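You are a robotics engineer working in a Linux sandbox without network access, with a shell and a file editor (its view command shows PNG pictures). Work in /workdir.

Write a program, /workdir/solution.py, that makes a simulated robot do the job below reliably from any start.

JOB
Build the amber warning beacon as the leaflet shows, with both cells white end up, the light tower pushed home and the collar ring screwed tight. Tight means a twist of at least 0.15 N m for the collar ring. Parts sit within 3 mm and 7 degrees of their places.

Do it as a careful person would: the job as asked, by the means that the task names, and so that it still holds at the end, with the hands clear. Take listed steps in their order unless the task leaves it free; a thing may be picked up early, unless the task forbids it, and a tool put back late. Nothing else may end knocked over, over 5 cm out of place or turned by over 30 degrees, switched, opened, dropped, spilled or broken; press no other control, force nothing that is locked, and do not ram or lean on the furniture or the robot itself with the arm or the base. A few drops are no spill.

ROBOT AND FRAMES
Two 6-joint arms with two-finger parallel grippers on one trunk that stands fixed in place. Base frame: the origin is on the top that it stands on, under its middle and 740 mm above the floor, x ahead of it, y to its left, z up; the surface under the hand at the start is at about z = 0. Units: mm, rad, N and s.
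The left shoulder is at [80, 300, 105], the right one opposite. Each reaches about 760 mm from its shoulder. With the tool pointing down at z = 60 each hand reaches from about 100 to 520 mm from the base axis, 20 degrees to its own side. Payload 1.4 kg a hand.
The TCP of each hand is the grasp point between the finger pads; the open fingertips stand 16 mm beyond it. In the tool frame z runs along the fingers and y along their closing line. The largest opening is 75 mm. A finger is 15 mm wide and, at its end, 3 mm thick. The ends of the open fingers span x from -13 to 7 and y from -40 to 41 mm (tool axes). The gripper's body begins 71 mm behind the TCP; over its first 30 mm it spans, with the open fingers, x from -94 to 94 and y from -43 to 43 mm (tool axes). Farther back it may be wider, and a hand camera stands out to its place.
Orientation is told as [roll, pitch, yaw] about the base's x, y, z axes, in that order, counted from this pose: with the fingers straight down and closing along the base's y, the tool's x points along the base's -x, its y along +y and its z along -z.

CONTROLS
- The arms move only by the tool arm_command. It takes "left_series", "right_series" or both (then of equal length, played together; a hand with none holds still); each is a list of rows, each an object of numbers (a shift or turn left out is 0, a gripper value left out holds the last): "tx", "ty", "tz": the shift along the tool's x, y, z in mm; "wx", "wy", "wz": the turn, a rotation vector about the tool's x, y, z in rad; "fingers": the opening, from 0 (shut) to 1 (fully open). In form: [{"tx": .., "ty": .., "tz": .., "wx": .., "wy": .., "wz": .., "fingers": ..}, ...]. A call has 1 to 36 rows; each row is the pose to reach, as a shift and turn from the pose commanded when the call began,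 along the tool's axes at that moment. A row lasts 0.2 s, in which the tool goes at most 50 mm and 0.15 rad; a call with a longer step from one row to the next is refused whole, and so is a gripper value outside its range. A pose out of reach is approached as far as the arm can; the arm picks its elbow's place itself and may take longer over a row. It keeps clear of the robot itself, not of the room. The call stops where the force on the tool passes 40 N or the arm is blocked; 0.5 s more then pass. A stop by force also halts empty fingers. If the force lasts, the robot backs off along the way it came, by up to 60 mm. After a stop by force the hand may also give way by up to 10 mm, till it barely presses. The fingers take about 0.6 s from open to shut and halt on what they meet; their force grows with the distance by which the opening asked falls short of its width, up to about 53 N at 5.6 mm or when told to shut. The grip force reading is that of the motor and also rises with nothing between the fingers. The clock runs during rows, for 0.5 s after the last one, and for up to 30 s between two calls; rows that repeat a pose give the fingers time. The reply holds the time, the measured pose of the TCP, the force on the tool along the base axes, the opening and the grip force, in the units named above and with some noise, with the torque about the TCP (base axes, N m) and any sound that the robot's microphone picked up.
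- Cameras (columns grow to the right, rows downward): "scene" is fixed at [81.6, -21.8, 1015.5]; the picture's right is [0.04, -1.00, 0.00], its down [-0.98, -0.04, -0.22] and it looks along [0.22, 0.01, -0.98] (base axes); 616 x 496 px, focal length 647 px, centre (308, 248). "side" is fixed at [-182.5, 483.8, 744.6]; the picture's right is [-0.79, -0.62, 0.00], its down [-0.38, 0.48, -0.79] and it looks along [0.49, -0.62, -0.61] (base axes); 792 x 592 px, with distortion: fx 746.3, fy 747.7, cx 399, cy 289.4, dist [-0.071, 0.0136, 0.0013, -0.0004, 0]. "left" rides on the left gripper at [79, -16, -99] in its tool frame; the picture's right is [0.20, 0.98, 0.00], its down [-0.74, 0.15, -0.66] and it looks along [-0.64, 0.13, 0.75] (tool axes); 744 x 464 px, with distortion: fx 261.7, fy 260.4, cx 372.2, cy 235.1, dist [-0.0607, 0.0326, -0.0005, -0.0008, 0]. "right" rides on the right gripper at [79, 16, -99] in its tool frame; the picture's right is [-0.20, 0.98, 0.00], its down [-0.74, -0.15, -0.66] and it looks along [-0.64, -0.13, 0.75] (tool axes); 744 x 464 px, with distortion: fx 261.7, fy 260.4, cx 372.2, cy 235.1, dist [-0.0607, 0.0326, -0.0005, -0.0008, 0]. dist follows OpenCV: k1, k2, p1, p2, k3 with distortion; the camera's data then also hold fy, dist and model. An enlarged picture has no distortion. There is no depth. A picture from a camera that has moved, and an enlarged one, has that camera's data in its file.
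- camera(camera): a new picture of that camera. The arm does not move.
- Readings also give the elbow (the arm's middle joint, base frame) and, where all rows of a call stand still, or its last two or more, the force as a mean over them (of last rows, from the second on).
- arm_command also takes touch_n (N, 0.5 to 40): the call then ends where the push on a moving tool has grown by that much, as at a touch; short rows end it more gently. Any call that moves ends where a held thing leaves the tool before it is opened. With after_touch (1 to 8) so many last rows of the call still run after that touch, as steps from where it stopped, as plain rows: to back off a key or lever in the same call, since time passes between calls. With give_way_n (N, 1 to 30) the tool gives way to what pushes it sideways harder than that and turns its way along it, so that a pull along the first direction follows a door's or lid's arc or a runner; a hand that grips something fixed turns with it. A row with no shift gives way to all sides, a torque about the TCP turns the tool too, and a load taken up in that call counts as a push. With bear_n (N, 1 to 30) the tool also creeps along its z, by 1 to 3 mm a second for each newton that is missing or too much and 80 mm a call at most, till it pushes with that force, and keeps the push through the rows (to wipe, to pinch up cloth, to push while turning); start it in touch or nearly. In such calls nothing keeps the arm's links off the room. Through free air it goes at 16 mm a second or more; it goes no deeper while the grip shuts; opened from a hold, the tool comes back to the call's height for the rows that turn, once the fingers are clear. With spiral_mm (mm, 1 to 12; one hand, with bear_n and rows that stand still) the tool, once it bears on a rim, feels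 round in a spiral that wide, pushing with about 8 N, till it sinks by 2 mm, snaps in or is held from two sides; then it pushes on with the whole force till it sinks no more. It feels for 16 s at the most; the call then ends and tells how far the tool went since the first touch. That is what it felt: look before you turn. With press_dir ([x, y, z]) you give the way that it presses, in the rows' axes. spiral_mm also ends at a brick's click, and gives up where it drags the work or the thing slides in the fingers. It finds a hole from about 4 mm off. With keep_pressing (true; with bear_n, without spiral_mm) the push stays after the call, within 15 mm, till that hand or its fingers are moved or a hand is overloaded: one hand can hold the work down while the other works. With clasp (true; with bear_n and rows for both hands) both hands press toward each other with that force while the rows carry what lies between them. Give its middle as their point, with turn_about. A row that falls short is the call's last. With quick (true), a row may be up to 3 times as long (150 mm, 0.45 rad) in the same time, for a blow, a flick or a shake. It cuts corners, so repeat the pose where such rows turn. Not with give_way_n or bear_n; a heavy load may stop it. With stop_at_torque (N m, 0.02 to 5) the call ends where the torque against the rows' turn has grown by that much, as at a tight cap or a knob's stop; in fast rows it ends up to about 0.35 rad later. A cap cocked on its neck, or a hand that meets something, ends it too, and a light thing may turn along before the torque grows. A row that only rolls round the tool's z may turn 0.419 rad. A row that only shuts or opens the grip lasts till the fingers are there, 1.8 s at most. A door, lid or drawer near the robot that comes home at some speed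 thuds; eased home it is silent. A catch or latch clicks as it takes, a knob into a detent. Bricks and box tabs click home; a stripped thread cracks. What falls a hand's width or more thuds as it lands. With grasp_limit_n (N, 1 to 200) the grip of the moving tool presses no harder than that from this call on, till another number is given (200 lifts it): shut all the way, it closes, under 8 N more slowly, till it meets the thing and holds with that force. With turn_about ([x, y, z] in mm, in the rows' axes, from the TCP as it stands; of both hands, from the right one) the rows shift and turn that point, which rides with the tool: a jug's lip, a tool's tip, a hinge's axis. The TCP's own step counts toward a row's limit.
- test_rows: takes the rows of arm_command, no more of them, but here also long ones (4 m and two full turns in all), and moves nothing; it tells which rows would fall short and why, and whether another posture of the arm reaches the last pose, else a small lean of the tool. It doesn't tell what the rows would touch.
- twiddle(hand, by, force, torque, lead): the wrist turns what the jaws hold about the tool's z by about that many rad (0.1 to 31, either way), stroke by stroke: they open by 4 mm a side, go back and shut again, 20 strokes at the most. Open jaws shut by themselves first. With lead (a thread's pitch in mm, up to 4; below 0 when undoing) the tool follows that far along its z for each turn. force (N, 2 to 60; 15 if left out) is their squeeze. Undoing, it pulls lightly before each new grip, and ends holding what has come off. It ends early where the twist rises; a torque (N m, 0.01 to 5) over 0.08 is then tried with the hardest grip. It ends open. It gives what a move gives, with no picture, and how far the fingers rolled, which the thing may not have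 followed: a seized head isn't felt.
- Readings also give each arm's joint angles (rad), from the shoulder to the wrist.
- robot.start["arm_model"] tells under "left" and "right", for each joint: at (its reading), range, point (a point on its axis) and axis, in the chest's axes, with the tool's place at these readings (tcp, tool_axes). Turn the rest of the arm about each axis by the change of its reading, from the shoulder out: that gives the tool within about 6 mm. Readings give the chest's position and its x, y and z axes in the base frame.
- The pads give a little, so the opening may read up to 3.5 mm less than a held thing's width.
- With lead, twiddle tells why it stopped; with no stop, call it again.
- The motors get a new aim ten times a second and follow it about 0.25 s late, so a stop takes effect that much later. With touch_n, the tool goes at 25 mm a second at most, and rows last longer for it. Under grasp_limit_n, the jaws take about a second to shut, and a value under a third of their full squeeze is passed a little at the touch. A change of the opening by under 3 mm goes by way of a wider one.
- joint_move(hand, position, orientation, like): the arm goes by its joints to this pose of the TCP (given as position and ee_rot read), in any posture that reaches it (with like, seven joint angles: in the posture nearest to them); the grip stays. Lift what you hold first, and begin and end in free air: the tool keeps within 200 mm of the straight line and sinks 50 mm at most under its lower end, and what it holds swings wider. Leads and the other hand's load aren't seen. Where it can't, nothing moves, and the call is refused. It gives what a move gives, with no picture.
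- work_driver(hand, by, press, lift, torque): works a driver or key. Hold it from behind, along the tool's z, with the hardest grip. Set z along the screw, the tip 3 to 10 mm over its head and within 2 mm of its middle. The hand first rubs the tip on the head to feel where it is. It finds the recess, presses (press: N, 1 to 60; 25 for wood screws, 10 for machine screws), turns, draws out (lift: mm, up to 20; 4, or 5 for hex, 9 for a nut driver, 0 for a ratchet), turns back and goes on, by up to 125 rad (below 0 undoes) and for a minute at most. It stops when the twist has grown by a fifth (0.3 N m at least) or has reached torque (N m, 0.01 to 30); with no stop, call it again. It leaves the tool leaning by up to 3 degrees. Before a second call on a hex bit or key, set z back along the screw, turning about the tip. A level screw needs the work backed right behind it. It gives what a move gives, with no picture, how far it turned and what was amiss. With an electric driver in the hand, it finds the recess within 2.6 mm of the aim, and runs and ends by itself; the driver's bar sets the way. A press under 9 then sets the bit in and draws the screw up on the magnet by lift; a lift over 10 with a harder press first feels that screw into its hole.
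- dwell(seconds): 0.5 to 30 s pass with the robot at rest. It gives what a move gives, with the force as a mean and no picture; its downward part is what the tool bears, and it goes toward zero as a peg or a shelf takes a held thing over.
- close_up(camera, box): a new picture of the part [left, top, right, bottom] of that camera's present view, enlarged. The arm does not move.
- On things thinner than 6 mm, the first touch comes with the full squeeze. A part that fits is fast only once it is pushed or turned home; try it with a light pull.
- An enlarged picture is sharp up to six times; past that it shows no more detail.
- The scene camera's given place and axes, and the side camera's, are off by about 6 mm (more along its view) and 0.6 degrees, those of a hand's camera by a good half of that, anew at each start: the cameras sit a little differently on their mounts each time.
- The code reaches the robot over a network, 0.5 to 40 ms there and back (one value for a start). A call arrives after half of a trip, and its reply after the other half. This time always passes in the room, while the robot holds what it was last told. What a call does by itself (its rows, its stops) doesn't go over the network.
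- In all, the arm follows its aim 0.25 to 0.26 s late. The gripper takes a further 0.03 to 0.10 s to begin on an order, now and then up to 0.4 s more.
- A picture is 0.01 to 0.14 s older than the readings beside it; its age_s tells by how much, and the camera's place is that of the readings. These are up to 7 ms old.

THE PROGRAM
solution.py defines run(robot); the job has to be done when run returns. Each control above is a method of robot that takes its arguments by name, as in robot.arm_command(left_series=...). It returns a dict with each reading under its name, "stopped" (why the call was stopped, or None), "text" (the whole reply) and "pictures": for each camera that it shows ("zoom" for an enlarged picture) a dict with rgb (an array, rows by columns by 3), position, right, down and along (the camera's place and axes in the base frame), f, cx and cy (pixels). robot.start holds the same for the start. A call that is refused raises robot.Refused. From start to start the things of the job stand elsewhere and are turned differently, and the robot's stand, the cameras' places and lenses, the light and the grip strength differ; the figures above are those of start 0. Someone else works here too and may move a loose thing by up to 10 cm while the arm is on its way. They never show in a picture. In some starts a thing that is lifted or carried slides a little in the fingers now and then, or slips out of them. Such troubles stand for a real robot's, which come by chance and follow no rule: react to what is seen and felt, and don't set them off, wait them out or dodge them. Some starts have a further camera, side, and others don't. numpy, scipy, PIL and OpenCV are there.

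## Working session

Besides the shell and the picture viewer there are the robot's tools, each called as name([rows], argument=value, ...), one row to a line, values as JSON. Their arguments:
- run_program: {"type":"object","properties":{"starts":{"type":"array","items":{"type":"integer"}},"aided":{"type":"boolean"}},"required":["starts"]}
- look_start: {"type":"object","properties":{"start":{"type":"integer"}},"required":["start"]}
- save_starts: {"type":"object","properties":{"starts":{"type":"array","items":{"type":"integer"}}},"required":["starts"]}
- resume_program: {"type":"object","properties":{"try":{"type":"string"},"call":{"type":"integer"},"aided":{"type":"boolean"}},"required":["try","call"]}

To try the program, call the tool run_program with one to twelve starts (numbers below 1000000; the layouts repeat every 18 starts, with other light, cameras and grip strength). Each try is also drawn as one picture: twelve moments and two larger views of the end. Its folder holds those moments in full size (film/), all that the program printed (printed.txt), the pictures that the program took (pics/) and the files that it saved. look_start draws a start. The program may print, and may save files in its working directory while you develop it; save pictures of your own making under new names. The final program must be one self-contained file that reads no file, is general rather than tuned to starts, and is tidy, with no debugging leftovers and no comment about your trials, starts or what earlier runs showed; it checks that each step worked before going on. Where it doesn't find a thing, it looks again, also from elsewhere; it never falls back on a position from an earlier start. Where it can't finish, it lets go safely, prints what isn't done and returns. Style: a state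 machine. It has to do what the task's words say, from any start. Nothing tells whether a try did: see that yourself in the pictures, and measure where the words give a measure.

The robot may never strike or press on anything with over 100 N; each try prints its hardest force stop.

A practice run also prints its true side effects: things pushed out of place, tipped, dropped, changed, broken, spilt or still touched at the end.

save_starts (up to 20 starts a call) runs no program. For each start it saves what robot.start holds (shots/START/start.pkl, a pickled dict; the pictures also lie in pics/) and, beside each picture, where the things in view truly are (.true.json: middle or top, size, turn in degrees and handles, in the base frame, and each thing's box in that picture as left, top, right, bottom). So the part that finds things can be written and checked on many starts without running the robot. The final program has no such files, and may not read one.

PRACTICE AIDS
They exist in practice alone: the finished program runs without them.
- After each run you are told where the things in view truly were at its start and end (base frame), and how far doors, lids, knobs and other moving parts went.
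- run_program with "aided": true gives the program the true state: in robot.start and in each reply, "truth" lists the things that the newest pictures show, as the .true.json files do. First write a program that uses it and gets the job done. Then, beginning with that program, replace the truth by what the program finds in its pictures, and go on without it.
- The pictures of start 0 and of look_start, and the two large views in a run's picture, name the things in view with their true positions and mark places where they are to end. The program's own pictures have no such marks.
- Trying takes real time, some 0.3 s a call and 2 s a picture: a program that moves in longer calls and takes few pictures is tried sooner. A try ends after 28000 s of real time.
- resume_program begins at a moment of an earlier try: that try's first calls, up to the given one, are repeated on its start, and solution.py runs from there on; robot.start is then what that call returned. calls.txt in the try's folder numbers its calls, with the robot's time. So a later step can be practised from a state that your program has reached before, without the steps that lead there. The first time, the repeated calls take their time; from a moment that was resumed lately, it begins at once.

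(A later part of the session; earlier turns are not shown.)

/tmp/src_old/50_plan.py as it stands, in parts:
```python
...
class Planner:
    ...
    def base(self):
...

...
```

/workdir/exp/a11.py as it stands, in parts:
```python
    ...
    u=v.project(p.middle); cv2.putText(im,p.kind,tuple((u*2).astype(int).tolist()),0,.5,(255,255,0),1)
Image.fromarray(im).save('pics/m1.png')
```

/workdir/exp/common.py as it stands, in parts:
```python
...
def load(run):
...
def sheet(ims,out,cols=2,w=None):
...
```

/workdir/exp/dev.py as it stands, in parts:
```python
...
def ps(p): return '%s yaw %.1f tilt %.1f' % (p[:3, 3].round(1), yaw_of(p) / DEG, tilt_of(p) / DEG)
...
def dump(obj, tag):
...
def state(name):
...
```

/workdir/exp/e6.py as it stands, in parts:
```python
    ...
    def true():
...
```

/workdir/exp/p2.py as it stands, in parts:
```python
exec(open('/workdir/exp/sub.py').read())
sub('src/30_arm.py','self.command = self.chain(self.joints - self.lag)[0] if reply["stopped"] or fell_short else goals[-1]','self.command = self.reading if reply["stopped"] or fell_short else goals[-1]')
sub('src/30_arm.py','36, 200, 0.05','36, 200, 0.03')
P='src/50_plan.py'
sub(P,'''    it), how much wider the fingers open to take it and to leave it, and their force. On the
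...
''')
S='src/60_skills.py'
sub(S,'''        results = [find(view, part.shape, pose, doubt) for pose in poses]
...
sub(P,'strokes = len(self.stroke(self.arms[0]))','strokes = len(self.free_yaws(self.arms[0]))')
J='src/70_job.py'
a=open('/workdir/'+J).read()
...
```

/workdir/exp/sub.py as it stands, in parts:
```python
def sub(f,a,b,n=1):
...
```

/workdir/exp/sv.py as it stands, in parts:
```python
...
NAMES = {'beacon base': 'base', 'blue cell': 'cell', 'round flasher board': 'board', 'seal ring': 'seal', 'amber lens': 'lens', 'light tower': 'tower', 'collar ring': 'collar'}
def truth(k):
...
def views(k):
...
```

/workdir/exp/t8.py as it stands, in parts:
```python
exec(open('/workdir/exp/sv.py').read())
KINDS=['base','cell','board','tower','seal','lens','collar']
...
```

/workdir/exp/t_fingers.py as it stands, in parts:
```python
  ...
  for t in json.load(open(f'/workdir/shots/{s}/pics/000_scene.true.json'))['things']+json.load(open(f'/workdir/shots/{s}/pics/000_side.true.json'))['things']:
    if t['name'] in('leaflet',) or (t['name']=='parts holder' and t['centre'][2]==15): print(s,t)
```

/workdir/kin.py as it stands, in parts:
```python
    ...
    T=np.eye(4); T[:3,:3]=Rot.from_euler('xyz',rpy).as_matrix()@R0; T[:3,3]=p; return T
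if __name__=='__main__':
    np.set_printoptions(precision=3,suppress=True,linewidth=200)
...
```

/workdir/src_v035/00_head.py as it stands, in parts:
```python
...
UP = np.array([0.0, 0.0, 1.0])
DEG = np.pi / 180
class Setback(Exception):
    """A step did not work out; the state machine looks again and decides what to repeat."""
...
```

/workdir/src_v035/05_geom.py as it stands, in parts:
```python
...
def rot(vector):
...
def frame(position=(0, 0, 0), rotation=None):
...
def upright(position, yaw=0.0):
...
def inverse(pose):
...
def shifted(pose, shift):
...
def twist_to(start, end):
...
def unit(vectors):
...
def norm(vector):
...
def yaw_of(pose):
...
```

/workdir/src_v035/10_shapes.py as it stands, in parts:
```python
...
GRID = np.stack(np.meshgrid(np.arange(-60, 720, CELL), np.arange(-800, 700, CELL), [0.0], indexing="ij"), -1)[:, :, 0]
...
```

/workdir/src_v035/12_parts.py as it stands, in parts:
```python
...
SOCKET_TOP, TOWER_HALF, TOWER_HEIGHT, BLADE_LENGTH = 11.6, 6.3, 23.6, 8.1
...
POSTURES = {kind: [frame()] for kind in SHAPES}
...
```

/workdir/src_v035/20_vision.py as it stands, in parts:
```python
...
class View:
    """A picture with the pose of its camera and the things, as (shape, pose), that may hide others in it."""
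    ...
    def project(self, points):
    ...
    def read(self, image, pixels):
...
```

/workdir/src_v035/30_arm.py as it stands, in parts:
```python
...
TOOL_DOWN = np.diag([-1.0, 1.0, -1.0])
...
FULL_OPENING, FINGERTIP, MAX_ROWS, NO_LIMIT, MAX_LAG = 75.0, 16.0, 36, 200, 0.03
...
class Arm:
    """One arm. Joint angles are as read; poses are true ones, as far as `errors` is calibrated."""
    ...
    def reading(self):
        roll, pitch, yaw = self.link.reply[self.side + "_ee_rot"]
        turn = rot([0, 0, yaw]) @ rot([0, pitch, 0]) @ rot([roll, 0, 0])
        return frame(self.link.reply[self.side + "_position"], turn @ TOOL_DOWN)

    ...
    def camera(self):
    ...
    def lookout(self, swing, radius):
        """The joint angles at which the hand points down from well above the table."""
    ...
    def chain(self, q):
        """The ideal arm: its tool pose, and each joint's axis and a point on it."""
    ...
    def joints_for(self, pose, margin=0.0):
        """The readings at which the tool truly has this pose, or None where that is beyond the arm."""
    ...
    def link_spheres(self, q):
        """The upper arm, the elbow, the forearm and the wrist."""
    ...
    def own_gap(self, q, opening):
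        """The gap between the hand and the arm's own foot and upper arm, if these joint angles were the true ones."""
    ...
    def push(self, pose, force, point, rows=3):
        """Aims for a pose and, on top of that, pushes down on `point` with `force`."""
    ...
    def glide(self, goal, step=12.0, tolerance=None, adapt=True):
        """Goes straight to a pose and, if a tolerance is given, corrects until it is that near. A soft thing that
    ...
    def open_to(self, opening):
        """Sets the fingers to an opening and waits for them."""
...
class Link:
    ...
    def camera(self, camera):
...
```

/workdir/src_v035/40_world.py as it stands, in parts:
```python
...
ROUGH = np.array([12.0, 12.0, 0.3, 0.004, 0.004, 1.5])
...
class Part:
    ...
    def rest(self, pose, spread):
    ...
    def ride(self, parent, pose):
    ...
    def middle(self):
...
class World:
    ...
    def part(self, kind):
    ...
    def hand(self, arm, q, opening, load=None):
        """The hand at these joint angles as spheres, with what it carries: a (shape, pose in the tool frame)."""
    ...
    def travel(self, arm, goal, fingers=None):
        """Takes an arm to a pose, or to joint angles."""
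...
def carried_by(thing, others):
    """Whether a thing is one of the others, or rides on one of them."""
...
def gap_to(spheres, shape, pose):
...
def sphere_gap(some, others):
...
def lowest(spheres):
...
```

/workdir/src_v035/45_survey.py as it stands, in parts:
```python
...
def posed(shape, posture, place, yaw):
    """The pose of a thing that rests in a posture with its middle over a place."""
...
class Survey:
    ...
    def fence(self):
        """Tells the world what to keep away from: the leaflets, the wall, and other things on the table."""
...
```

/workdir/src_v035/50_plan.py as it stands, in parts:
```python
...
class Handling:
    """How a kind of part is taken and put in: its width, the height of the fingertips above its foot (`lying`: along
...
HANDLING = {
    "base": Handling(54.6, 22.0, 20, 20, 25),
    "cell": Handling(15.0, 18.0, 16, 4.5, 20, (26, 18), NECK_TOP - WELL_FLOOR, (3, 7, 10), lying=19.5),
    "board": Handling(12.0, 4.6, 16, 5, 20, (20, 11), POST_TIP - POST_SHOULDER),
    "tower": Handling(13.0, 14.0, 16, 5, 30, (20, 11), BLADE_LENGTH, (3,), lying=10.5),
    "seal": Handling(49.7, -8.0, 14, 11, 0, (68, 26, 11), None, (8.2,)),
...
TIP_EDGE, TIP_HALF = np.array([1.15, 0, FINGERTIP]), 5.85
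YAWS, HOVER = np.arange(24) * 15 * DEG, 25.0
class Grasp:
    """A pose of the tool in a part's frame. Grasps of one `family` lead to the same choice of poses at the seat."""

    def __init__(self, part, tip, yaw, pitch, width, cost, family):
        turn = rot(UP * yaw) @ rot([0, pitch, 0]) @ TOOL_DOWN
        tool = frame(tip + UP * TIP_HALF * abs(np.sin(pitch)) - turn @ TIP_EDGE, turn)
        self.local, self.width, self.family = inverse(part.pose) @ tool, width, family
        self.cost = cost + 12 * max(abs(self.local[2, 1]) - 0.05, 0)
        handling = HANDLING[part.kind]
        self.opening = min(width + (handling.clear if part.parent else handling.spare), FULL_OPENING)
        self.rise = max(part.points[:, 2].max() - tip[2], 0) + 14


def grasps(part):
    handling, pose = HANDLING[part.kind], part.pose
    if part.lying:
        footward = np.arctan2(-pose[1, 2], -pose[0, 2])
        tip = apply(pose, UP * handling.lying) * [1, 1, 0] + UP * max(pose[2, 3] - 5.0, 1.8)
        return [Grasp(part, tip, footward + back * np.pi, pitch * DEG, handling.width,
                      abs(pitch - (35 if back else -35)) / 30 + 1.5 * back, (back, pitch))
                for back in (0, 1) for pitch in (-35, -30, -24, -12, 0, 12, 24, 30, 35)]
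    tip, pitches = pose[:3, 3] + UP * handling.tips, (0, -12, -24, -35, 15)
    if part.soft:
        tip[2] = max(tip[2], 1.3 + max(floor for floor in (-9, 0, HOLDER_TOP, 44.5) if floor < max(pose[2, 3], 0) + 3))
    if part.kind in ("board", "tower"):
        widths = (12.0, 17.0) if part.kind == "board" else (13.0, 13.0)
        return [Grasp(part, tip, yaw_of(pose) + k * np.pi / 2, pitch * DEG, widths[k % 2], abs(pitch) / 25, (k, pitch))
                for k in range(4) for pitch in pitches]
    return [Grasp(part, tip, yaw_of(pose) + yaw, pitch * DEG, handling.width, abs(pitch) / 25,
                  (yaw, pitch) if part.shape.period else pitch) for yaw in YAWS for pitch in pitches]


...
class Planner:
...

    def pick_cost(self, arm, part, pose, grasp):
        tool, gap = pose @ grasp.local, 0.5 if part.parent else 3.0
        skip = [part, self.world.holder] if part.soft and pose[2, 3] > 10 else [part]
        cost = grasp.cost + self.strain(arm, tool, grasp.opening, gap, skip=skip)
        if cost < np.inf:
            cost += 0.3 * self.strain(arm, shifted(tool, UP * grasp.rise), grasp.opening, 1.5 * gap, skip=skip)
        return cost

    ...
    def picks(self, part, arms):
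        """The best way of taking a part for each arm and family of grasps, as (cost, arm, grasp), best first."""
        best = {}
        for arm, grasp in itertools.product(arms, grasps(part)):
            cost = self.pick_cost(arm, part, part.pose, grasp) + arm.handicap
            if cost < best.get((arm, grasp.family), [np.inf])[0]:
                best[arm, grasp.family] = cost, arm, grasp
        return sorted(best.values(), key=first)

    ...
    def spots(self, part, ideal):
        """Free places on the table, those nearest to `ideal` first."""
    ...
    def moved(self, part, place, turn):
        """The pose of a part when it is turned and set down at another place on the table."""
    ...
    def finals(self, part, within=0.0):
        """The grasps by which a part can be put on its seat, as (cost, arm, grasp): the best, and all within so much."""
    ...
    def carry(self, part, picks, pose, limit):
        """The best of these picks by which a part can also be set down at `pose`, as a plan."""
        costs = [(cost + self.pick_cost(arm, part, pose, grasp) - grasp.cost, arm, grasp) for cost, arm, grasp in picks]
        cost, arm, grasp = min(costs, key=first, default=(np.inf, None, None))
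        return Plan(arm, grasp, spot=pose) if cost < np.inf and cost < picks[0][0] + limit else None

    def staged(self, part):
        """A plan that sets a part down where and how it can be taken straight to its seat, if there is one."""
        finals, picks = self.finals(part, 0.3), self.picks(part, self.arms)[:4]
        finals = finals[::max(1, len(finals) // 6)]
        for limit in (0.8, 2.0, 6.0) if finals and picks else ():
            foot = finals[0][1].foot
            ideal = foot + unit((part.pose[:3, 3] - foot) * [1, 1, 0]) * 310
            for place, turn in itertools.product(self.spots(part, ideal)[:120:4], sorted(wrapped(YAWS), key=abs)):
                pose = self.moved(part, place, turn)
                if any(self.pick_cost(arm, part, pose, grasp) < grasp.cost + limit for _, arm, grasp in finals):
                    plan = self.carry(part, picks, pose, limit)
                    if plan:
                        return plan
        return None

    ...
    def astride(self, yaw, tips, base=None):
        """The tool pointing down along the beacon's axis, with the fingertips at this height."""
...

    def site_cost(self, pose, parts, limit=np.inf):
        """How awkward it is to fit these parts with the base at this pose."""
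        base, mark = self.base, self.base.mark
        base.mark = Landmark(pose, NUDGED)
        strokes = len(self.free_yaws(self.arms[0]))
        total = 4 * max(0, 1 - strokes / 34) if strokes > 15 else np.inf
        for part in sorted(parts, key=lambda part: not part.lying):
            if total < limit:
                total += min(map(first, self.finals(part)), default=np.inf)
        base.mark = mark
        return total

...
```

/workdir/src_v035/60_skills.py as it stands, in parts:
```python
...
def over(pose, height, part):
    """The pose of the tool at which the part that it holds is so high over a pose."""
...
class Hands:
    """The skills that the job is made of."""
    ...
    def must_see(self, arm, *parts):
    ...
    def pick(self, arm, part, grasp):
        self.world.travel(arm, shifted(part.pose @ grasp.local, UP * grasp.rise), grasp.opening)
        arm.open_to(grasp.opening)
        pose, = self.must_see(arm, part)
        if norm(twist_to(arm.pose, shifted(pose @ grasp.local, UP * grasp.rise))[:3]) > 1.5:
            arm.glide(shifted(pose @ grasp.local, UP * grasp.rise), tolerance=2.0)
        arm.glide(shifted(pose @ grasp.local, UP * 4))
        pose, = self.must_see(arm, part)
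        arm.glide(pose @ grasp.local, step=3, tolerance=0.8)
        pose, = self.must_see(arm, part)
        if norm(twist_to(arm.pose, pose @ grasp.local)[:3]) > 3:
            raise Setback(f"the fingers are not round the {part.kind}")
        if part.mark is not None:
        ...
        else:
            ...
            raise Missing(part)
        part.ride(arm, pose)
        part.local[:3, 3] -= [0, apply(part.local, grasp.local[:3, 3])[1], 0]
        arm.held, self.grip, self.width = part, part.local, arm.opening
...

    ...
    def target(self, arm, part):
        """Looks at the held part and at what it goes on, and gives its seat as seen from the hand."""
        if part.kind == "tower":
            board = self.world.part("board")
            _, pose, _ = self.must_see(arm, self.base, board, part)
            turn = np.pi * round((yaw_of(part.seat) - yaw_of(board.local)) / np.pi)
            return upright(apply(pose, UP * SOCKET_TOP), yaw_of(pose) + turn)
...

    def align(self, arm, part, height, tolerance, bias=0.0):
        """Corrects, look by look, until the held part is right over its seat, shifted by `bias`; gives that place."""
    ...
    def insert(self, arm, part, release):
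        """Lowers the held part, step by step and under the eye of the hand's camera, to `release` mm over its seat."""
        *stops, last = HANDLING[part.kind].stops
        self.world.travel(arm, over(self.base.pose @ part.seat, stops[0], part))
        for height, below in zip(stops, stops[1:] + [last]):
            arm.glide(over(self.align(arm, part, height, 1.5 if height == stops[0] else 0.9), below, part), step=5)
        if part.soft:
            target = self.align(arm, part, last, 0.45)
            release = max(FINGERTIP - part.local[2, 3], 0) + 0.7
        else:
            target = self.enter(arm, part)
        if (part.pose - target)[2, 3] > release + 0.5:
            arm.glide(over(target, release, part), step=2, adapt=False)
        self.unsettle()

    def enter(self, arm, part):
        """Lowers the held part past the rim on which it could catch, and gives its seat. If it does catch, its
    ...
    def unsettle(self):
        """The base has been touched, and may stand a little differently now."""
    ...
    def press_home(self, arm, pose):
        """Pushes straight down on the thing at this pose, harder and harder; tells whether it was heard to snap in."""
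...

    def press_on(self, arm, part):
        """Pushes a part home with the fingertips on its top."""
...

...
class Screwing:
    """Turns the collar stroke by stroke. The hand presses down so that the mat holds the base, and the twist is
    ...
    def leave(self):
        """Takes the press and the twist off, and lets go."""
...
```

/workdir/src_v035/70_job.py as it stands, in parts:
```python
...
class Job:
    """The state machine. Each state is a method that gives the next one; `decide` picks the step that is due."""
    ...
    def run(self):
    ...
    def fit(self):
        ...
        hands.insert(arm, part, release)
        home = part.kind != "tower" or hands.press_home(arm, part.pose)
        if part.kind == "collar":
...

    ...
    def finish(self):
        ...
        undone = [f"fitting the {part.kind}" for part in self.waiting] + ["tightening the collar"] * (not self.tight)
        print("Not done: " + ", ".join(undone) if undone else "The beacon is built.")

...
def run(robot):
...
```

```bash
cd /workdir && python - <<'E'
exec(open('exp/sub.py').read())
S='src/60_skills.py'
sub(S,'''        if part.kind == "tower":
            board = self.world.part("board")
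            _, pose, _ = self.must_see(arm, self.base, board, part)
''','''        if part.kind == "tower" and unit(arm.camera[:3, 3] - part.pose[:3, 3])[2] > 0.4:
            board = self.world.part("board")
            _, pose, _ = self.must_see(arm, self.base, board, part)
''')
sub(S,'''        """Looks at the held part and at what it goes on, and gives its seat as seen from the hand."""''',
'''        """Looks at the held part and at what it goes on, and gives its seat as seen from the hand. The board is of
        no help when it is seen edge on."""''')
sub(S,'''        """Lowers the held part, step by step and under the eye of the hand's camera, to `release` mm over its seat."""
        *stops, last = HANDLING[part.kind].stops
        self.world.travel(arm, over(self.base.pose @ part.seat, stops[0], part))
        for height, below in zip(stops, stops[1:] + [last]):
            arm.glide(over(self.align(arm, part, height, 1.5 if height == stops[0] else 0.9), below, part), step=5)
        if part.soft:
            target = self.align(arm, part, last, 0.45)
            release = max(FINGERTIP - part.local[2, 3], 0) + 0.7
        else:
            target = self.enter(arm, part)
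        if (part.pose - target)[2, 3] > release + 0.5:
            arm.glide(over(target, release, part), step=2, adapt=False)
        self.unsettle()
''','''        """Lowers the held part, step by step and under the eye of the hand's camera, to `release` mm over its seat."""
        *stops, last = HANDLING[part.kind].stops
        self.world.travel(arm, over(self.base.pose @ part.seat, stops[0], part))
        for height, below in zip(stops, stops[1:] + [last]):
            arm.glide(over(self.align(arm, part, height, 1.5 if height == stops[0] else 0.9), below, part), step=5)
        target = self.enter(arm, part) if HANDLING[part.kind].entry else self.align(arm, part, last, 0.45)
        if part.soft:
            release = max(FINGERTIP - part.local[2, 3], 0) + 0.7
        if (part.pose - target)[2, 3] > release + 0.5:
            arm.glide(over(target, release, part), step=2, adapt=False)
        self.unsettle()
''')
sub(S,'''    def press_on(self, arm, part):''','''    def plug(self, arm, part):
        """Pushes the held tower home; tells whether it snapped in. Blades that stand beside their slots are slid
        about. They are not lifted, because they take the board along as soon as they are in."""
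        start, axes = arm.pose, (self.base.pose @ part.seat)[:3, :2]
        for shift in ((0, 0), (0, 2.2), (0, -2.2), (3, 0), (-3, 0)):
            if any(shift):
                arm.push(frame([*(start[:3, 3] + axes @ shift)[:2], arm.pose[2, 3]], start[:3, :3]), 1.5, part.pose[:3, 3])
            if self.press_home(arm, part.pose):
                return True
        return False

    def press_on(self, arm, part):''')
sub('src/70_job.py','hands.press_home(arm, part.pose)','hands.plug(arm, part)')
P='src/50_plan.py'
sub(P,'"tower": Handling(13.0, 14.0, 16, 5, 30, (20, 11), BLADE_LENGTH, (3,), lying=10.5)','"tower": Handling(13.0, 14.0, 16, 5, 30, (22, 12.5), None, (3,), lying=10.5)')
sub(P,'+ 1.5 * back, (back, pitch))','+ 3 * back, (back, pitch))')
sub(P,'(-35, -30, -24, -12, 0, 12, 24, 30, 35)','(-35, -30, -24, -18, -12, -6, 0, 12, 24, 30, 35)')
sub(P,'''            if total < limit:
                total += min(map(first, self.finals(part)), default=np.inf)
''','''            if total < limit:
                total += min(map(first, self.finals(part)), default=np.inf) + 8 * self.hemmed_in(part)
''')
sub(P,'''    def site_cost(self, pose''','''    def hemmed_in(self, part):
        """Whether there is no easy way to take a part."""
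        return all(self.pick_cost(arm, part, part.pose, grasp) > grasp.cost + 2.5
                   for arm, grasp in itertools.product(self.arms, grasps(part)))

    def site_cost(self, pose''')
E
cat exp/sv.py | head -50; cat exp/p2.py | head -60
```

```text
exec(open('/workdir/exp/common.py').read())
NAMES = {'beacon base': 'base', 'blue cell': 'cell', 'round flasher board': 'board', 'seal ring': 'seal', 'amber lens': 'lens', 'light tower': 'tower', 'collar ring': 'collar'}
def truth(k):
    T={}
    for f in glob.glob(f'/workdir/shots/{k%18}/pics/*.true.json'):
        for t in json.load(open(f))['things']: T[(t['name'],tuple(t['centre']))]=t
    return [(NAMES.get(t['name'],t['name']),np.array(t['centre']),t) for t in T.values()]
def views(k):
    out=pickle.load(open(glob.glob(f'/workdir/runs/02[78]_start{k}/views.pkl')[0],'rb'))
    for o in out: o['pic']['rgb']=cv2.imdecode(o['pic']['rgb'],1)
    return out
def pic(run,n):
    f=glob.glob(f'/workdir/runs/{run}/pics/{n:03d}_*.png')[0]; d=json.load(open(f[:-4]+'.json')); d['rgb']=np.array(Image.open(f).convert('RGB')); return d
exec(open('/workdir/exp/sub.py').read())
sub('src/30_arm.py','self.command = self.chain(self.joints - self.lag)[0] if reply["stopped"] or fell_short else goals[-1]','self.command = self.reading if reply["stopped"] or fell_short else goals[-1]')
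sub('src/30_arm.py','36, 200, 0.05','36, 200, 0.03')
P='src/50_plan.py'
sub(P,'''    it), how much wider the fingers open to take it and to leave it, and their force. On the
    way down it is lined up at the heights `stops` above its seat, and it is let go at one of `releases`."""

    def __init__(self, width, tips, spare, clear, force, stops=(), releases=(0,), lying=None):
        self.width, self.tips, self.spare, self.clear, self.force = width, tips, spare, clear, force
        self.stops, self.releases, self.lying = stops, releases, lying
''','''    it), how much wider the fingers open to take it and to leave it, and their force. On the way down it is lined up
    at the heights `stops` above its seat, it could catch on a rim at `entry`, and it is let go at one of `releases`."""

    def __init__(self, width, tips, spare, clear, force, stops=(), entry=None, releases=(0,), lying=None):
        self.width, self.tips, self.spare, self.clear, self.force = width, tips, spare, clear, force
        self.stops, self.entry, self.releases, self.lying = stops, entry, releases, lying
''')
sub(P,'''(26, 18.5), (3, 7, 10), lying=19.5)''','''(26, 18), NECK_TOP - WELL_FLOOR, (3, 7, 10), lying=19.5)''')
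sub(P,'''5, 20, (20, 11)),''','''5, 20, (20, 11), POST_TIP - POST_SHOULDER),''')
sub(P,'''(20, 11), (3,), lying=10.5)''','''(20, 11), BLADE_LENGTH, (3,), lying=10.5)''')
sub(P,'''(68, 26, 11), (8.2,))''','''(68, 26, 11), None, (8.2,))''')
sub(P,'''(62, 26, 11), lying=42.0)''','''(62, 24, 7), 3.3, lying=42.0)''')
sub(P,'''(72, 44, 10), (1,))''','''(72, 44, 14), 10, (1,))''')
sub(P,'''        self.world, self.arms, self.base = world, world.arms, world.base

    def strain''','''        self.world, self.arms, self.base = world, world.arms, world.base
        self.shunned = []

    def strain''')
sub(P,'''        """How awkward a pose of the tool is; infinite where it is out of reach or nearer than `gap` to anything."""''',
'''        """How awkward a pose of the tool is; infinite where it is out of reach or nearer than `gap` to anything.
        Postures near those in which something went wrong count as more awkward."""''')
sub(P,'''                + 0.15 * abs(q[5]) + 0.15 * abs(q[4]))
''','''                + 0.15 * abs(q[5]) + 0.15 * abs(q[4])
                + sum(np.exp(-norm(q - failed) ** 2 / 0.1) for other, failed in self.shunned if other is arm))
''')
sub(P,'''        """A free place at which the held part can be laid down as it is held, or nearly so."""
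        spots = self.spots(part, arm.foot + unit((part.middle - arm.foot) * [1, 1, 0]) * 300)[:160:8]
        for drop, posture, place, yaw in itertools.product((0, 4, 10), POSTURES[part.kind], spots, YAWS):
            spot = posed(part.shape, posture, place, yaw)
            tool = shifted(spot, UP * drop) @ inverse(part.local)
            if self.strain(arm, tool, min(arm.opening + 8, FULL_OPENING), 3, skip=[part]) < 2:
                return shifted(spot, UP * drop)
''','''        """A free place at which the held part can be laid down, or else be let go as it is, close to the table."""
        spots = self.spots(part, arm.foot + unit((part.middle - arm.foot) * [1, 1, 0]) * 300)[:160:8]
        as_held, opening = shifted(part.pose, -UP * part.points[:, 2].min()), min(arm.opening + 12, FULL_OPENING)
        postures = [posture for posture in POSTURES[part.kind] if posture[2, 3] < 10] + [as_held]
        for posture, drop, place, yaw in itertools.product(postures, (0, 4, 10), spots, YAWS):
            spot = shifted(posed(part.shape, posture, place, yaw), UP * drop)
            if all(self.strain(arm, shifted(spot, UP * height) @ inverse(part.local), opening, 3, skip=[part]) < 2
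                   for height in (0, HOVER)):
                return spot
''')
sub(P,'YAWS = np.arange(24) * 15 * DEG\n','YAWS, HOVER = np.arange(24) * 15 * DEG, 25.0\n')
sub(P,'72, 8, skip=[self.base]) < 3.5)','72, 8, skip=[self.base]) < np.inf)')
sub(P,'''        points = part.points
        target = np.array([*points[:, :2].mean(0), points[:, 2].max()])
''','''        target = part.middle + UP * self.world.top(part)
''')
S='src/60_skills.py'
```

```bash
cd /workdir && cat > exp/dry.py <<'E'
# planning-only dry run: python exp/dry.py layouts seeds [nudge]
exec(open('/workdir/exp/sv.py').read())
import traceback
NAMES['parts holder']='holder'
if not os.path.exists('exp/errors.pkl'):
    E=[]
    for r in sorted(glob.glob('runs/03[35]_start*')):
        f=sorted(glob.glob(r+'/state_*.pkl'),key=lambda s:int(s.split('_')[-1][:-4]))
        E.append(state(f[min(6,len(f)-1)]).world.arms[0].errors)
    pickle.dump(E,open('exp/errors.pkl','wb'))
ERR=pickle.load(open('exp/errors.pkl','rb'))
class Bot:
    Refused=ValueError
    def __init__(s,k): s.start=pickle.load(open(f'/workdir/shots/{k}/start.pkl','rb'))
def set_pose(arm,T):
    R=T[:3,:3]@TOOL_DOWN; from scipy.spatial.transform import Rotation as Ro
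    arm.link.reply={**arm.link.reply,arm.side+'_position':list(T[:3,3]),arm.side+'_ee_rot':list(Ro.from_matrix(R).as_euler('xyz'))}; arm.command=arm.reading
ST=dict(rows=0)
def play(self,path,fingers=None,adapt=True,**o):
    set_pose(self,self.chain(path[-1])[0]); ST['rows']+=len(path)
    if fingers is not None: self.link.reply[self.side+'_width']=float(fingers)
Arm.play=play
Arm.find_fingers=lambda s: s.mount_fixes.append(np.zeros(6))
Arm.straining=lambda s,q,*a: q
def look(self,arm,*parts,astray=0):
    for p in parts: p.margin=0.0
    return [p.pose for p in parts]
Hands.look=look
def close(self,arm,width,force=0): self.link.reply[arm.side+'_width']=width-0.5
Hands.close=Hands.pinch=close
Hands.press_home=lambda *a: True
def turn(self,yaws,press):
    tips=self.arm.pose[2,3]-FINGERTIP
    path=[self.arm.joints_for(self.planner.astride(y,tips,self.axis)) for y in yaws]
    if any(q is None for q in path): self.leave(); raise Setback('turn unreachable')
    self.arm.play(path); return 0.15+(0.4 if self.turned>6*np.pi else 0)
Screwing.turn=turn
def height(self):
    self.collar.local=self.collar.seat=frame(UP*max(41.5-self.turned/np.pi*1.08,35)); return self.collar.local[2,3]
Screwing.height=height
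def one(k,seed,nudge):
    rng=np.random.default_rng(seed*100+k); J=Job(Bot(k)); W=J.world; ev=[]; ST['rows']=0
    if seed: W.arms[0].errors=ERR[rng.integers(len(ERR))].copy()
    V=views(k)
    def locate():
        keep=J.hands.link.reply
        for o in V:
            if o['tag'] in('scene','side'):
                J.hands.link.reply={**keep,**o['reply']}; v=View(o['pic']); J.survey.chart.enter(v); J.survey.views.append(v)
        J.hands.link.reply=keep; set_pose(W.arms[0],W.arms[0].chain(W.arms[0].lookout(50,260))[0])
        free=list(W.parts)
        for kind,c,t in truth(k):
            p=next((p for p in free if p.kind==kind),None)
            if p is None or (kind=='holder' and norm(c[:2]-next(c2 for k2,c2,_ in truth(k) if k2=='seal')[:2])>60): continue
            free.remove(p); yaw=t['yaw']*DEG
            if kind=='holder':
                s=next(c2 for k2,c2,_ in truth(k) if k2=='seal'); p.rest(upright(s*[1,1,0],np.arctan2(*(c-s)[1::-1])),ROUGH); continue
            p.rest(posed(p.shape,POSTURES[kind][1 if kind=='cell' and t['tilt']>45 else 0],c*[1,1,0],yaw),ROUGH)
        J.survey.fence()
        if nudge:
            p=W.parts[[0,1,2,3,4,6,7][rng.integers(7)]]; S=J.planner.spots(p,p.middle); S=S[np.linalg.norm(S-p.middle,axis=1)<100]
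            if len(S): s=S[rng.integers(len(S))]; p.rest(J.planner.moved(p,s,rng.uniform(-3,3)),ROUGH); ev.append('nudge:'+p.kind)
    J.survey.locate=locate
    co=J.carry_out
    def carry_out(plan,part):
        r=co(plan,part)
        if r and (plan.spot is not None or part.kind=='tower' or plan.arm.side=='left' or isinstance(plan.grasp.family,tuple) and part.kind=='cell'):
            f=plan.grasp.family; ev.append('%s%s%s%s'%('L:'*(plan.arm.side=='left'),part.kind,f if part.kind in('tower','cell') else '','' if plan.spot is None else '>%d,%d'%tuple(plan.spot[:2,3])))
        return r
    J.carry_out=carry_out
    import io,contextlib
    buf=io.StringIO(); t0=time.process_time()
    try:
        with contextlib.redirect_stdout(buf): J.run()
    except Exception: buf.write(traceback.format_exc()[-700:])
    out=collections.Counter(buf.getvalue().strip().split('\n'))
    print(k,seed,'cpu %d'%(time.process_time()-t0),'base %d,%d,%d'%(*J.base.pose[:2,3],yaw_of(J.base.pose)/DEG),' '.join(ev).replace(', ',','),'|',*['%s x%d;'%x for x in out.items() if x[0]!='The beacon is built.'],flush=True)
    return J
if __name__=='__main__':
    for seed in eval(sys.argv[2]):
        for k in eval(sys.argv[1]): one(k,seed,len(sys.argv)>3)
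E
export OMP_NUM_THREADS=1 OPENBLAS_NUM_THREADS=1; (timeout 550 python exp/dry.py "range(0,18,2)" "[1]" > /tmp/d0.txt 2>&1 &  timeout 550 python exp/dry.py "range(1,18,2)" "[1]" > /tmp/d1.txt 2>&1; wait); cat /tmp/d0.txt /tmp/d1.txt | cut -c1-400
```

```text
0 1 cpu 51 base 220,-120,18 base>220,-120 L:board tower(1,0)>355,-225 tower(0,-35) |
2 1 cpu 53 base 310,-345,-40 base>310,-345 tower(1,-12)>340,-420 tower(0,-35) |
4 1 cpu 14 base 288,-390,137 tower(0,-18) |
6 1 cpu 55 base 325,-285,33 base>325,-285 tower(0,-35) |
8 1 cpu 160 base 280,-210,-7 base>280,-210 | fetch: no way to take the board to its place x6; Not done: fitting the board, fitting the tower, fitting the seal, fitting the lens, fitting the collar, tightening the collar x1;
10 1 cpu 151 base 203,-420,-9 base>203,-420 tower(0,-18) tower(0,-18) tower(0,-35) | fit: no clear way for the right arm x4;
1 1 cpu 147 base 280,-225,-11 base>280,-225 | fetch: no way to take the tower to its place x6; Not done: fitting the tower, fitting the seal, fitting the lens, fitting the collar, tightening the collar x1;
3 1 cpu 35 base 310,-165,58 base>310,-165 tower(0,-30) |
5 1 cpu 41 base 325,-300,30 base>325,-300 tower(0,-6)>355,-195 tower(0,-35) |
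7 1 cpu 71 base 310,-195,-7 base>310,-195 tower(0,-6)>370,-360 tower(0,-35) |
9 1 cpu 19 base 317,-138,-111 tower(0,-35) |
```

```bash
cd /workdir && cat > exp/why.py <<'E'
def why(J,arm,tool,opening,skip=(),load=None):
    W=J.world; q=arm.joints_for(tool,-9)
    if q is None: return 'unreach'
    if arm.joints_for(tool,3*DEG) is None: 
        return 'limit j%d'%(np.minimum(q-arm.limits[:,0],arm.limits[:,1]-q).argmin()+1)
    return whyq(J,arm,q,opening,skip,load)
def whyq(J,arm,q,opening,skip=(),load=None):
    W=J.world; hand, links = W.hand(arm,q,opening,load), arm.link_spheres(q); body=np.vstack([hand,links])
    gaps={'own':min(arm.own_gap(q,opening)-12,arm.own_gap(q+arm.errors[:6],opening)-6),'low':lowest(links)-15}
    if lowest(hand)<1.2: gaps['hlow']=lowest(hand)-1.2
    names=['pole','footR','footL','leaflet','wall','clutter']
    for i,th in enumerate(W.fixtures+W.obstacles+W.parts):
        if not carried_by(th,[*skip,arm]): gaps[getattr(th,'kind',None) or names[i]]=gap_to(hand if th in W.fixtures[1:] else body,th.shape,th.pose)-th.margin
    for o in W.arms:
        if o is not arm: gaps['other']=sphere_gap(body[body[:,3]>0],W.parked[o])-25
    return ' '.join('%s %.0f'%(k,v) for v,k in sorted((v,k) for k,v in gaps.items())[:2])
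def chartpic(J,k,out='pics/m1.png'):
    W=J.world; V=views(k); o=[o for o in V if o['tag']=='scene'][-1]; v=View(o['pic']); im=cv2.resize(o['pic']['rgb'],None,fx=1.5,fy=1.5,interpolation=cv2.INTER_CUBIC)
    for ob,c in zip(W.obstacles[::2],[(255,0,0),(255,0,255)]):
        g=ob.shape.solids[0].gaps; m=(g<0)&(g>-6)
        for p in v.project(GRID[m]): cv2.circle(im,tuple((p*1.5).astype(int).tolist()),1,c,-1)
    for p in v.project(GRID[:,np.abs(GRID[0,:,1]-W.obstacles[1].shape.solids[0].high[1]).argmin()]): cv2.circle(im,tuple((p*1.5).astype(int).tolist()),1,(0,0,255),-1)
    for p in W.parts:
        if not p.parent: u=v.project(p.middle); cv2.putText(im,p.kind,tuple((u*1.5).astype(int).tolist()),0,.5,(255,255,0),1)
    return im
E
cat > exp/a12.py <<'E'
__name__='x'; exec(open('/workdir/exp/dry.py').read()); exec(open('/workdir/exp/why.py').read())
PATIENCE=1; ims=[]
for k in (8,1):
    J=one(k,1,0); p=J.due; print(p.kind,ps(p.pose),[ (x.kind,x.middle[:2].round()) for x in J.world.parts if not x.parent])
    for arm in J.world.arms:
        print(arm.side,[ (g.family,why(J,arm,p.pose@g.local,g.opening,[p])) for g in grasps(p)])
    ims.append(chartpic(J,k))
sheet(ims,'pics/m1.png',2)
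E
export OMP_NUM_THREADS=1; python exp/a12.py 2>&1 | cut -c1-1500
```

```text
8 1 cpu 61 base 280,-210,-7 base>280,-210 | fetch: no way to take the board to its place x1; Not done: fitting the board, fitting the tower, fitting the seal, fitting the lens, fitting the collar, tightening the collar x1;
board [ 138. -212.    0.] yaw 114.0 tilt 0.0 [('base', array([ 280., -210.])), ('board', array([ 138., -212.])), ('tower', array([ 238., -151.])), ('seal', array([285., -30.])), ('lens', array([ 330., -328.])), ('collar', array([147., -47.])), ('holder', array([0., 0.]))]
right [((0, 0), 'own 0 footR 22'), ((0, -12), 'own -8 footR 19'), ((0, -24), 'own -9 footR 14'), ((0, -35), 'limit j6'), ((0, 15), 'own -2 footR 17'), ((1, 0), 'limit j6'), ((1, -12), 'limit j6'), ((1, -24), 'limit j6'), ((1, -35), 'limit j6'), ((1, 15), 'own -63 wall -53'), ((2, 0), 'own -9 footR 14'), ((2, -12), 'own -9 footR 14'), ((2, -24), 'limit j6'), ((2, -35), 'limit j6'), ((2, 15), 'own -10 footR 14'), ((3, 0), 'own -30 footR -0'), ((3, -12), 'own -38 footR -9'), ((3, -24), 'own -37 wall -24'), ((3, -35), 'wall -78 own -37'), ((3, 15), 'own -16 base 4')]
left [((0, 0), 'limit j6'), ((0, -12), 'unreach'), ((0, -24), 'unreach'), ((0, -35), 'unreach'), ((0, 15), 'limit j6'), ((1, 0), 'unreach'), ((1, -12), 'unreach'), ((1, -24), 'unreach'), ((1, -35), 'other -49 base 22'), ((1, 15), 'unreach'), ((2, 0), 'unreach'), ((2, -12), 'unreach'), ((2, -24), 'other -10 footR 15'), ((2, -35), 'other 0 footR 20'), ((2, 15), 'unreach'), ((3, 0), 'unreach'), ((3, -12), 'unreach'), ((3, -24), 'unreach'), ((3, -35), 'unreach'), ((3, 15), 'other -41 footR -5')]
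1 1 cpu 62 base 280,-225,-11 base>280,-225 | fetch: no way to take the tower to its place x1; Not done: fitting the tower, fitting the seal, fitting the lens, fitting the collar, tightening the collar x1;
tower [ 134.7 -231.     6.6] yaw 155.0 tilt 90.0 [('base', array([ 280., -225.])), ('tower', array([ 138., -224.])), ('seal', array([187., -19.])), ('lens', array([ 351., -281.])), ('collar', array([ 196., -319.])), ('holder', array([0., 0.]))]
right [((0, -35), 'limit j6'), ((0, -30), 'limit j6'), ((0, -24), 'limit j6'), ((0, -18), 'limit j6'), ((0, -12), 'limit j6'), ((0, -6), 'limit j6'), ((0, 0), 'limit j6'), ((0, 12), 'limit j6'), ((0, 24), 'own -74 footR -53'), ((0, 30), 'own -74 footR -54'), ((0, 35), 'own -72 footR -53'), ((1, -35), 'own -43 footR -26'), ((1, -30), 'own -42 footR -31'), ((1, -24), 'own -47 footR -37'), ((1, -18), 'own -55 footR -43'), ((1, -12), 'own -61 footR -47'), ((1, -6), 'own -52 footR -44'), ((1, 0), 'own -43 footR -35'), ((1, 12), 'own -31 footR -18'), ((1, 24), 'own -16 footR 11'), ((1, 30), 'own -6 clutter 15'), ((1, 35), 'clutter -0 own 2')]
left [((0, -35), 'other -17 seal 22'), ((0, -30), 'other -19 footR 13'), ((0, -24), 'other -15 footR 2'), ((0, -18), 'other -21 footR -10'), ((0, -12), 'unreach'), ((0, -6), 'unreach'), ((0, 0), 'unreach'), ((0, 12), 'unreach'), ((0, 24), 'unreach'), ((0, 30), 'unreach'), ((0, 35), 'unreach'), ((1, -35), 'unreach'), ((1, -30), 'unreach'), ((1, -24), 'unreach'), ((1, -18), 'unreach'), ((1, -12), 'unreach'), ((1, -6), 'unreach'), ((1, 0), 'limit j6'), ((1, 12), 'limit j6'), ((1, 24), 'limit j6'), ((1, 30), 'limit j6'), ((1, 35), 'limit j6')]
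```

View /workdir/pics/m1.png

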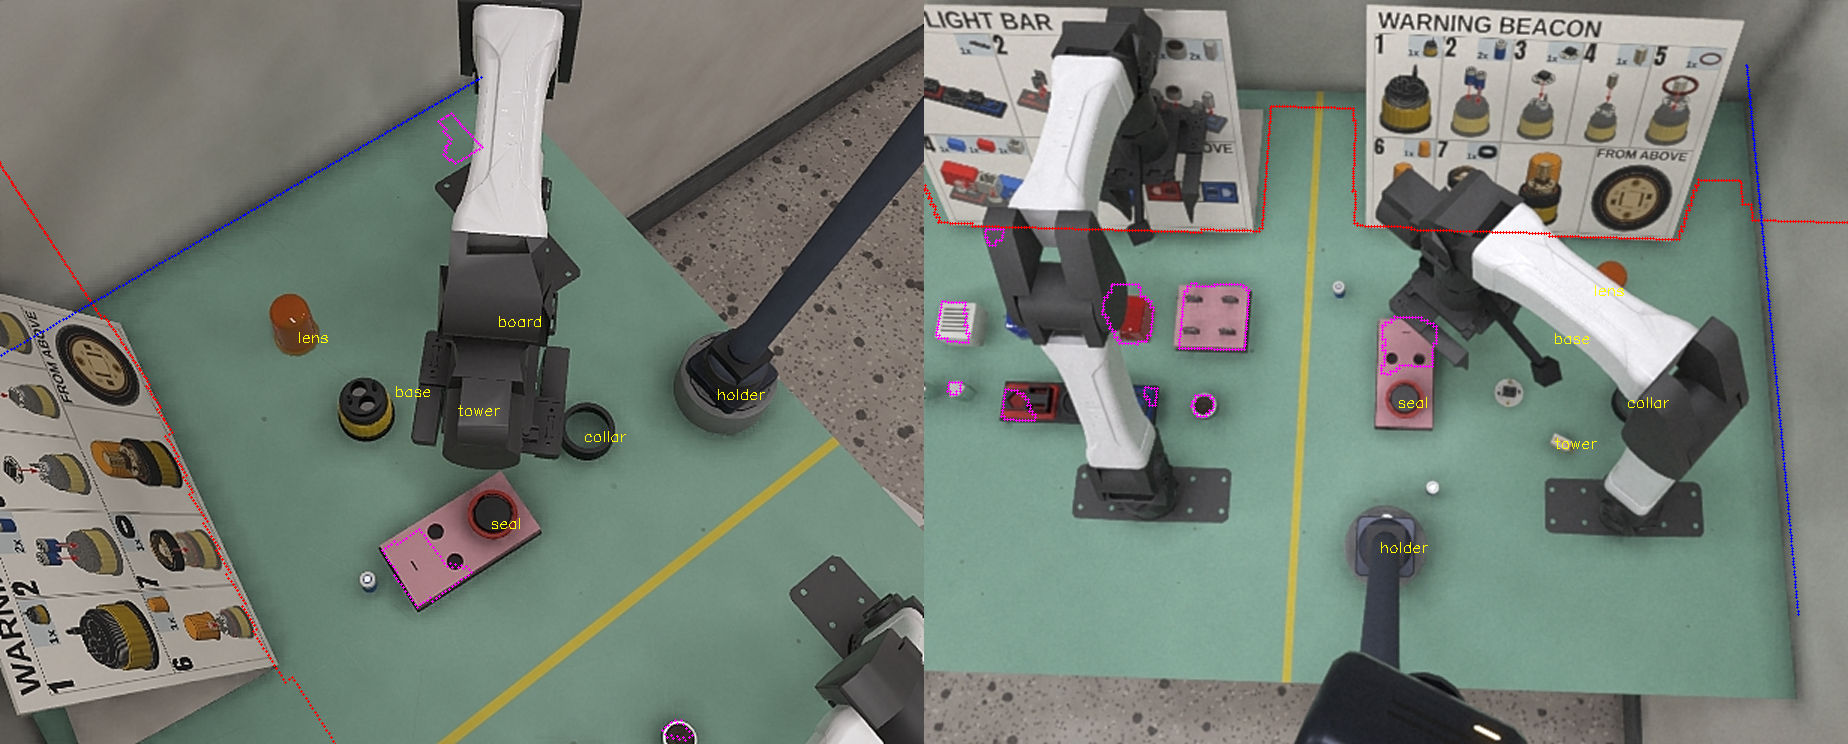

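```bash
cd /workdir
python - <<'E'
exec(open('exp/sub.py').read())
P='src/50_plan.py'; S='src/60_skills.py'
sub(P,'''    """A pose of the tool in a part's frame. Grasps of one `family` lead to the same choice of poses at the seat."""

    def __init__(self, part, tip, yaw, pitch, width, cost, family):
        turn = rot(UP * yaw) @ rot([0, pitch, 0]) @ TOOL_DOWN
        tool = frame(tip + UP * TIP_HALF * abs(np.sin(pitch)) - turn @ TIP_EDGE, turn)
        self.local, self.width, self.family = inverse(part.pose) @ tool, width, family
        self.cost = cost + 12 * max(abs(self.local[2, 1]) - 0.05, 0)
        handling = HANDLING[part.kind]
        self.opening = min(width + (handling.clear if part.parent else handling.spare), FULL_OPENING)
''','''    """The pose of the tool in a part's frame, at the `approach` and (`local`) once the closing fingers have turned
    the part by `skew`. Grasps of one `family` lead to the same choice of poses at the seat."""

    def __init__(self, part, tip, yaw, pitch, width, cost, family, skew=0.0):
        turn = rot(UP * yaw) @ rot([0, pitch, 0]) @ TOOL_DOWN
        tool = frame(tip + UP * TIP_HALF * abs(np.sin(pitch)) - turn @ TIP_EDGE, turn)
        self.local, self.width, self.family = inverse(part.pose) @ tool, width, family
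        self.approach = inverse(part.pose) @ upright(tip, skew) @ frame(-tip) @ tool
        self.cost = cost + 12 * max(abs(self.local[2, 1]) - 0.05, 0) + 5 * abs(skew)
        handling = HANDLING[part.kind]
        self.opening = min(width + (handling.clear if part.parent else handling.spare) + 26 * abs(skew), FULL_OPENING)
''')
sub(P,'''    handling, pose = HANDLING[part.kind], part.pose
    if part.lying:''','''    handling, pose, skews = HANDLING[part.kind], part.pose, [0.0] if part.parent else SKEWS
    if part.lying:''')
sub(P,'''+ 3 * back, (back, pitch))
                for back in (0, 1) for pitch in (-35, -30, -24, -18, -12, -6, 0, 12, 24, 30, 35)]''','''+ 3 * back, (back, pitch), skew)
                for skew in skews for back in (0, 1) for pitch in (-35, -30, -24, -18, -12, -6, 0, 12, 24, 30, 35)]''')
sub(P,'''        return [Grasp(part, tip, yaw_of(pose) + k * np.pi / 2, pitch * DEG, widths[k % 2], abs(pitch) / 25, (k, pitch))
                for k in range(4) for pitch in pitches]''','''        return [Grasp(part, tip, yaw_of(pose) + k * np.pi / 2, pitch * DEG, widths[k % 2], abs(pitch) / 25, (k, pitch), skew)
                for skew in skews for k in range(4) for pitch in pitches]''')
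sub(P,'YAWS, HOVER = np.arange(24) * 15 * DEG, 25.0','YAWS, SKEWS, HOVER = np.arange(24) * 15 * DEG, np.array([0, -13, 13, -26, 26]) * DEG, 25.0')
sub(P,'''    def pick_cost(self, arm, part, pose, grasp):
        tool, gap = pose @ grasp.local, 0.5 if part.parent else 3.0
        skip = [part, self.world.holder] if part.soft and pose[2, 3] > 10 else [part]
''','''    def pick_cost(self, arm, part, tool, grasp):
        gap = 0.5 if part.parent else 3.0
        skip = [part, self.world.holder] if part.soft and tool[2, 3] > FINGERTIP + 10 else [part]
''')
sub(P,'cost = self.pick_cost(arm, part, part.pose, grasp) + arm.handicap','cost = self.pick_cost(arm, part, part.pose @ grasp.approach, grasp) + arm.handicap')
sub(P,'''        costs = [(cost + self.pick_cost(arm, part, pose, grasp) - grasp.cost, arm, grasp) for cost, arm, grasp in picks]''',
'''        costs = [(cost + self.pick_cost(arm, part, pose @ grasp.local, grasp) - grasp.cost, arm, grasp)
                 for cost, arm, grasp in picks]''')
sub(P,'if any(self.pick_cost(arm, part, pose, grasp) < grasp.cost + limit for','if any(self.pick_cost(arm, part, pose @ grasp.local, grasp) < grasp.cost + limit for')
sub(P,'return all(self.pick_cost(arm, part, part.pose, grasp) > grasp.cost + 2.5','return all(self.pick_cost(arm, part, part.pose @ grasp.approach, grasp) > grasp.cost + 2.5')
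sub(S,'''        self.world.travel(arm, shifted(part.pose @ grasp.local, UP * grasp.rise), grasp.opening)
        arm.open_to(grasp.opening)
        pose, = self.must_see(arm, part)
        if norm(twist_to(arm.pose, shifted(pose @ grasp.local, UP * grasp.rise))[:3]) > 1.5:
            arm.glide(shifted(pose @ grasp.local, UP * grasp.rise), tolerance=2.0)
        arm.glide(shifted(pose @ grasp.local, UP * 4))
        pose, = self.must_see(arm, part)
        arm.glide(pose @ grasp.local, step=3, tolerance=0.8)
        pose, = self.must_see(arm, part)
        if norm(twist_to(arm.pose, pose @ grasp.local)[:3]) > 3:''','''        self.world.travel(arm, shifted(part.pose @ grasp.approach, UP * grasp.rise), grasp.opening)
        arm.open_to(grasp.opening)
        pose, = self.must_see(arm, part)
        if norm(twist_to(arm.pose, shifted(pose @ grasp.approach, UP * grasp.rise))[:3]) > 1.5:
            arm.glide(shifted(pose @ grasp.approach, UP * grasp.rise), tolerance=2.0)
        arm.glide(shifted(pose @ grasp.approach, UP * 4))
        pose, = self.must_see(arm, part)
        arm.glide(pose @ grasp.approach, step=3, tolerance=0.8)
        pose, = self.must_see(arm, part)
        if norm(twist_to(arm.pose, pose @ grasp.approach)[:3]) > 3:''')
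sub(S,'''        part.ride(arm, pose)
        part.local[:3, 3] -=''','''        part.ride(arm, pose @ grasp.approach @ inverse(grasp.local))
        part.local[:3, 3] -=''')
E
python - <<'E'
import json,glob,collections
for k in (1,8,2):
    print(k,{t['name']:t['centre'] for f in glob.glob(f'/workdir/shots/{k}/pics/*.true.json') for t in json.load(open(f))['things']})
E
cat src/10_shapes.py | sed -n 70,116p; cat exp/e7.py | head -40
```

```text
1 {'beacon base': [350.0, -79.0, 37.0], 'blue cell': [76.0, -56.0, 14.0], 'round flasher board': [205.0, -156.0, 6.0], 'seal ring': [187.0, -19.0, 27.0], 'amber lens': [351.0, -281.0, 31.0], 'light tower': [138.0, -224.0, 7.0], 'collar ring': [196.0, -319.0, 10.0], 'flasher board': [272.0, 216.0, 21.0], 'red lens': [288.0, 360.0, 22.0], 'parts holder': [293.0, 240.0, 10.0], 'leaflet': [525.0, -171.0, 133.0]}
8 {'beacon base': [322.0, -202.0, 37.0], 'blue cell': [158.0, -158.0, 14.0], 'round flasher board': [138.0, -212.0, 6.0], 'seal ring': [285.0, -30.0, 27.0], 'amber lens': [330.0, -328.0, 31.0], 'light tower': [238.0, -151.0, 7.0], 'collar ring': [147.0, -47.0, 10.0], 'flasher board': [372.0, 216.0, 21.0], 'red lens': [388.0, 360.0, 22.0], 'parts holder': [393.0, 240.0, 10.0], 'speaker': [273.0, 240.0, 9.0], 'light bar base': [273.0, 405.0, 16.0]}
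2 {'beacon base': [307.0, -328.0, 37.0], 'blue cell': [145.0, -485.0, 14.0], 'round flasher board': [353.0, -83.0, 6.0], 'seal ring': [296.0, -224.0, 27.0], 'amber lens': [265.0, -416.0, 31.0], 'light tower': [384.0, -449.0, 7.0], 'collar ring': [192.0, -312.0, 10.0], 'parts holder': [393.0, 40.0, 10.0], 'red lens': [388.0, 160.0, 22.0], 'light bar base': [273.0, 205.0, 16.0], 'leaflet': [617.0, 205.0, 133.0], 'flasher board': [372.0, 64.0, 21.0]}
        sight = unit(eye - self.start - along / 2)
        keep = ((self.shown is None or sight @ self.shown > 0.15)
                and (self.hidden is None or sight @ self.hidden < 0.02))
        ones = np.ones((self.count, 1))
        return points, ones * unit(along), ones * self.side, np.full(self.count, keep)


def outline(corners, cue, shown):
    """The edges of a flat polygon filled with the cue colour."""
    corners = np.array(corners, float)
    return [Line(a, b, cue, corners.mean(0) - (a + b) / 2, shown=np.array(shown, float))
            for a, b in zip(corners, np.roll(corners, -1, 0))]


def box_outline(low, high, cue):
    """The edges of a box, each counted where it parts a face that is seen from one that is not."""
    bounds, axes, edges = np.array([low, high], float), np.eye(3), []
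    for face, other in itertools.permutations(range(3), 2):
        along = 3 - face - other
        for i, j in itertools.product((0, 1), repeat=2):
            ends = np.zeros((2, 3))
            ends[:, face], ends[:, other], ends[:, along] = bounds[i, face], bounds[j, other], bounds[:, along]
            shown, hidden = (2 * i - 1) * axes[face], (2 * j - 1) * axes[other]
            edges.append(Line(*ends, cue, -hidden, shown, hidden))
    return edges


class Tube:
    """An upright solid of revolution with straight walls."""

    def __init__(self, radius, z0, z1, bore=0.0, at=(0, 0)):
        self.radius, self.z0, self.z1, self.bore, self.at = radius, z0, z1, bore, at

    def distance(self, points):
        r = np.hypot(points[..., 0] - self.at[0], points[..., 1] - self.at[1])
        sideways = np.maximum(r - self.radius, self.bore - r) if self.bore else r - self.radius
        return np.maximum(sideways, np.maximum(self.z0 - points[..., 2], points[..., 2] - self.z1))


class Box:
    def __init__(self, low, high):
        self.low, self.high = np.array(low, float), np.array(high, float)

    def distance(self, points):
        return np.maximum(self.low - points, points - self.high).max(-1)


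import pickle
def run(robot):
    link = Link(robot); arm = Arm(link, 'right'); out = []
    for swing, z, pitch, yaw in itertools.product((0,), (10, 50, 90, 130), (20, 0, -15, -30, -45, -60, -75), (0, 45, 90, -90)):
        rs = np.linspace(400, 60, 35); rows = []; poses = []
        for r in rs:
            p = upright(arm.foot * [1, 1, 0], swing * DEG) @ frame([r, 0, z], rot([0, pitch * DEG, 0]) @ rot(UP * yaw * DEG) @ TOOL_DOWN)
            step = inverse(arm.command) @ p; poses.append(p)
            rows.append(dict(zip(("tx", "ty", "tz", "wx", "wy", "wz"), map(float, (*step[:3, 3], *rotvec(step))))))
        try: t = robot.test_rows(right_series=rows)['text']
        except robot.Refused as e: t = 'REFUSED ' + str(e)
        out.append((swing, z, pitch, yaw, poses, t))
    pickle.dump(out, open('out.pkl', 'wb')); print(out[30][:4], out[30][-1][:1500])
```

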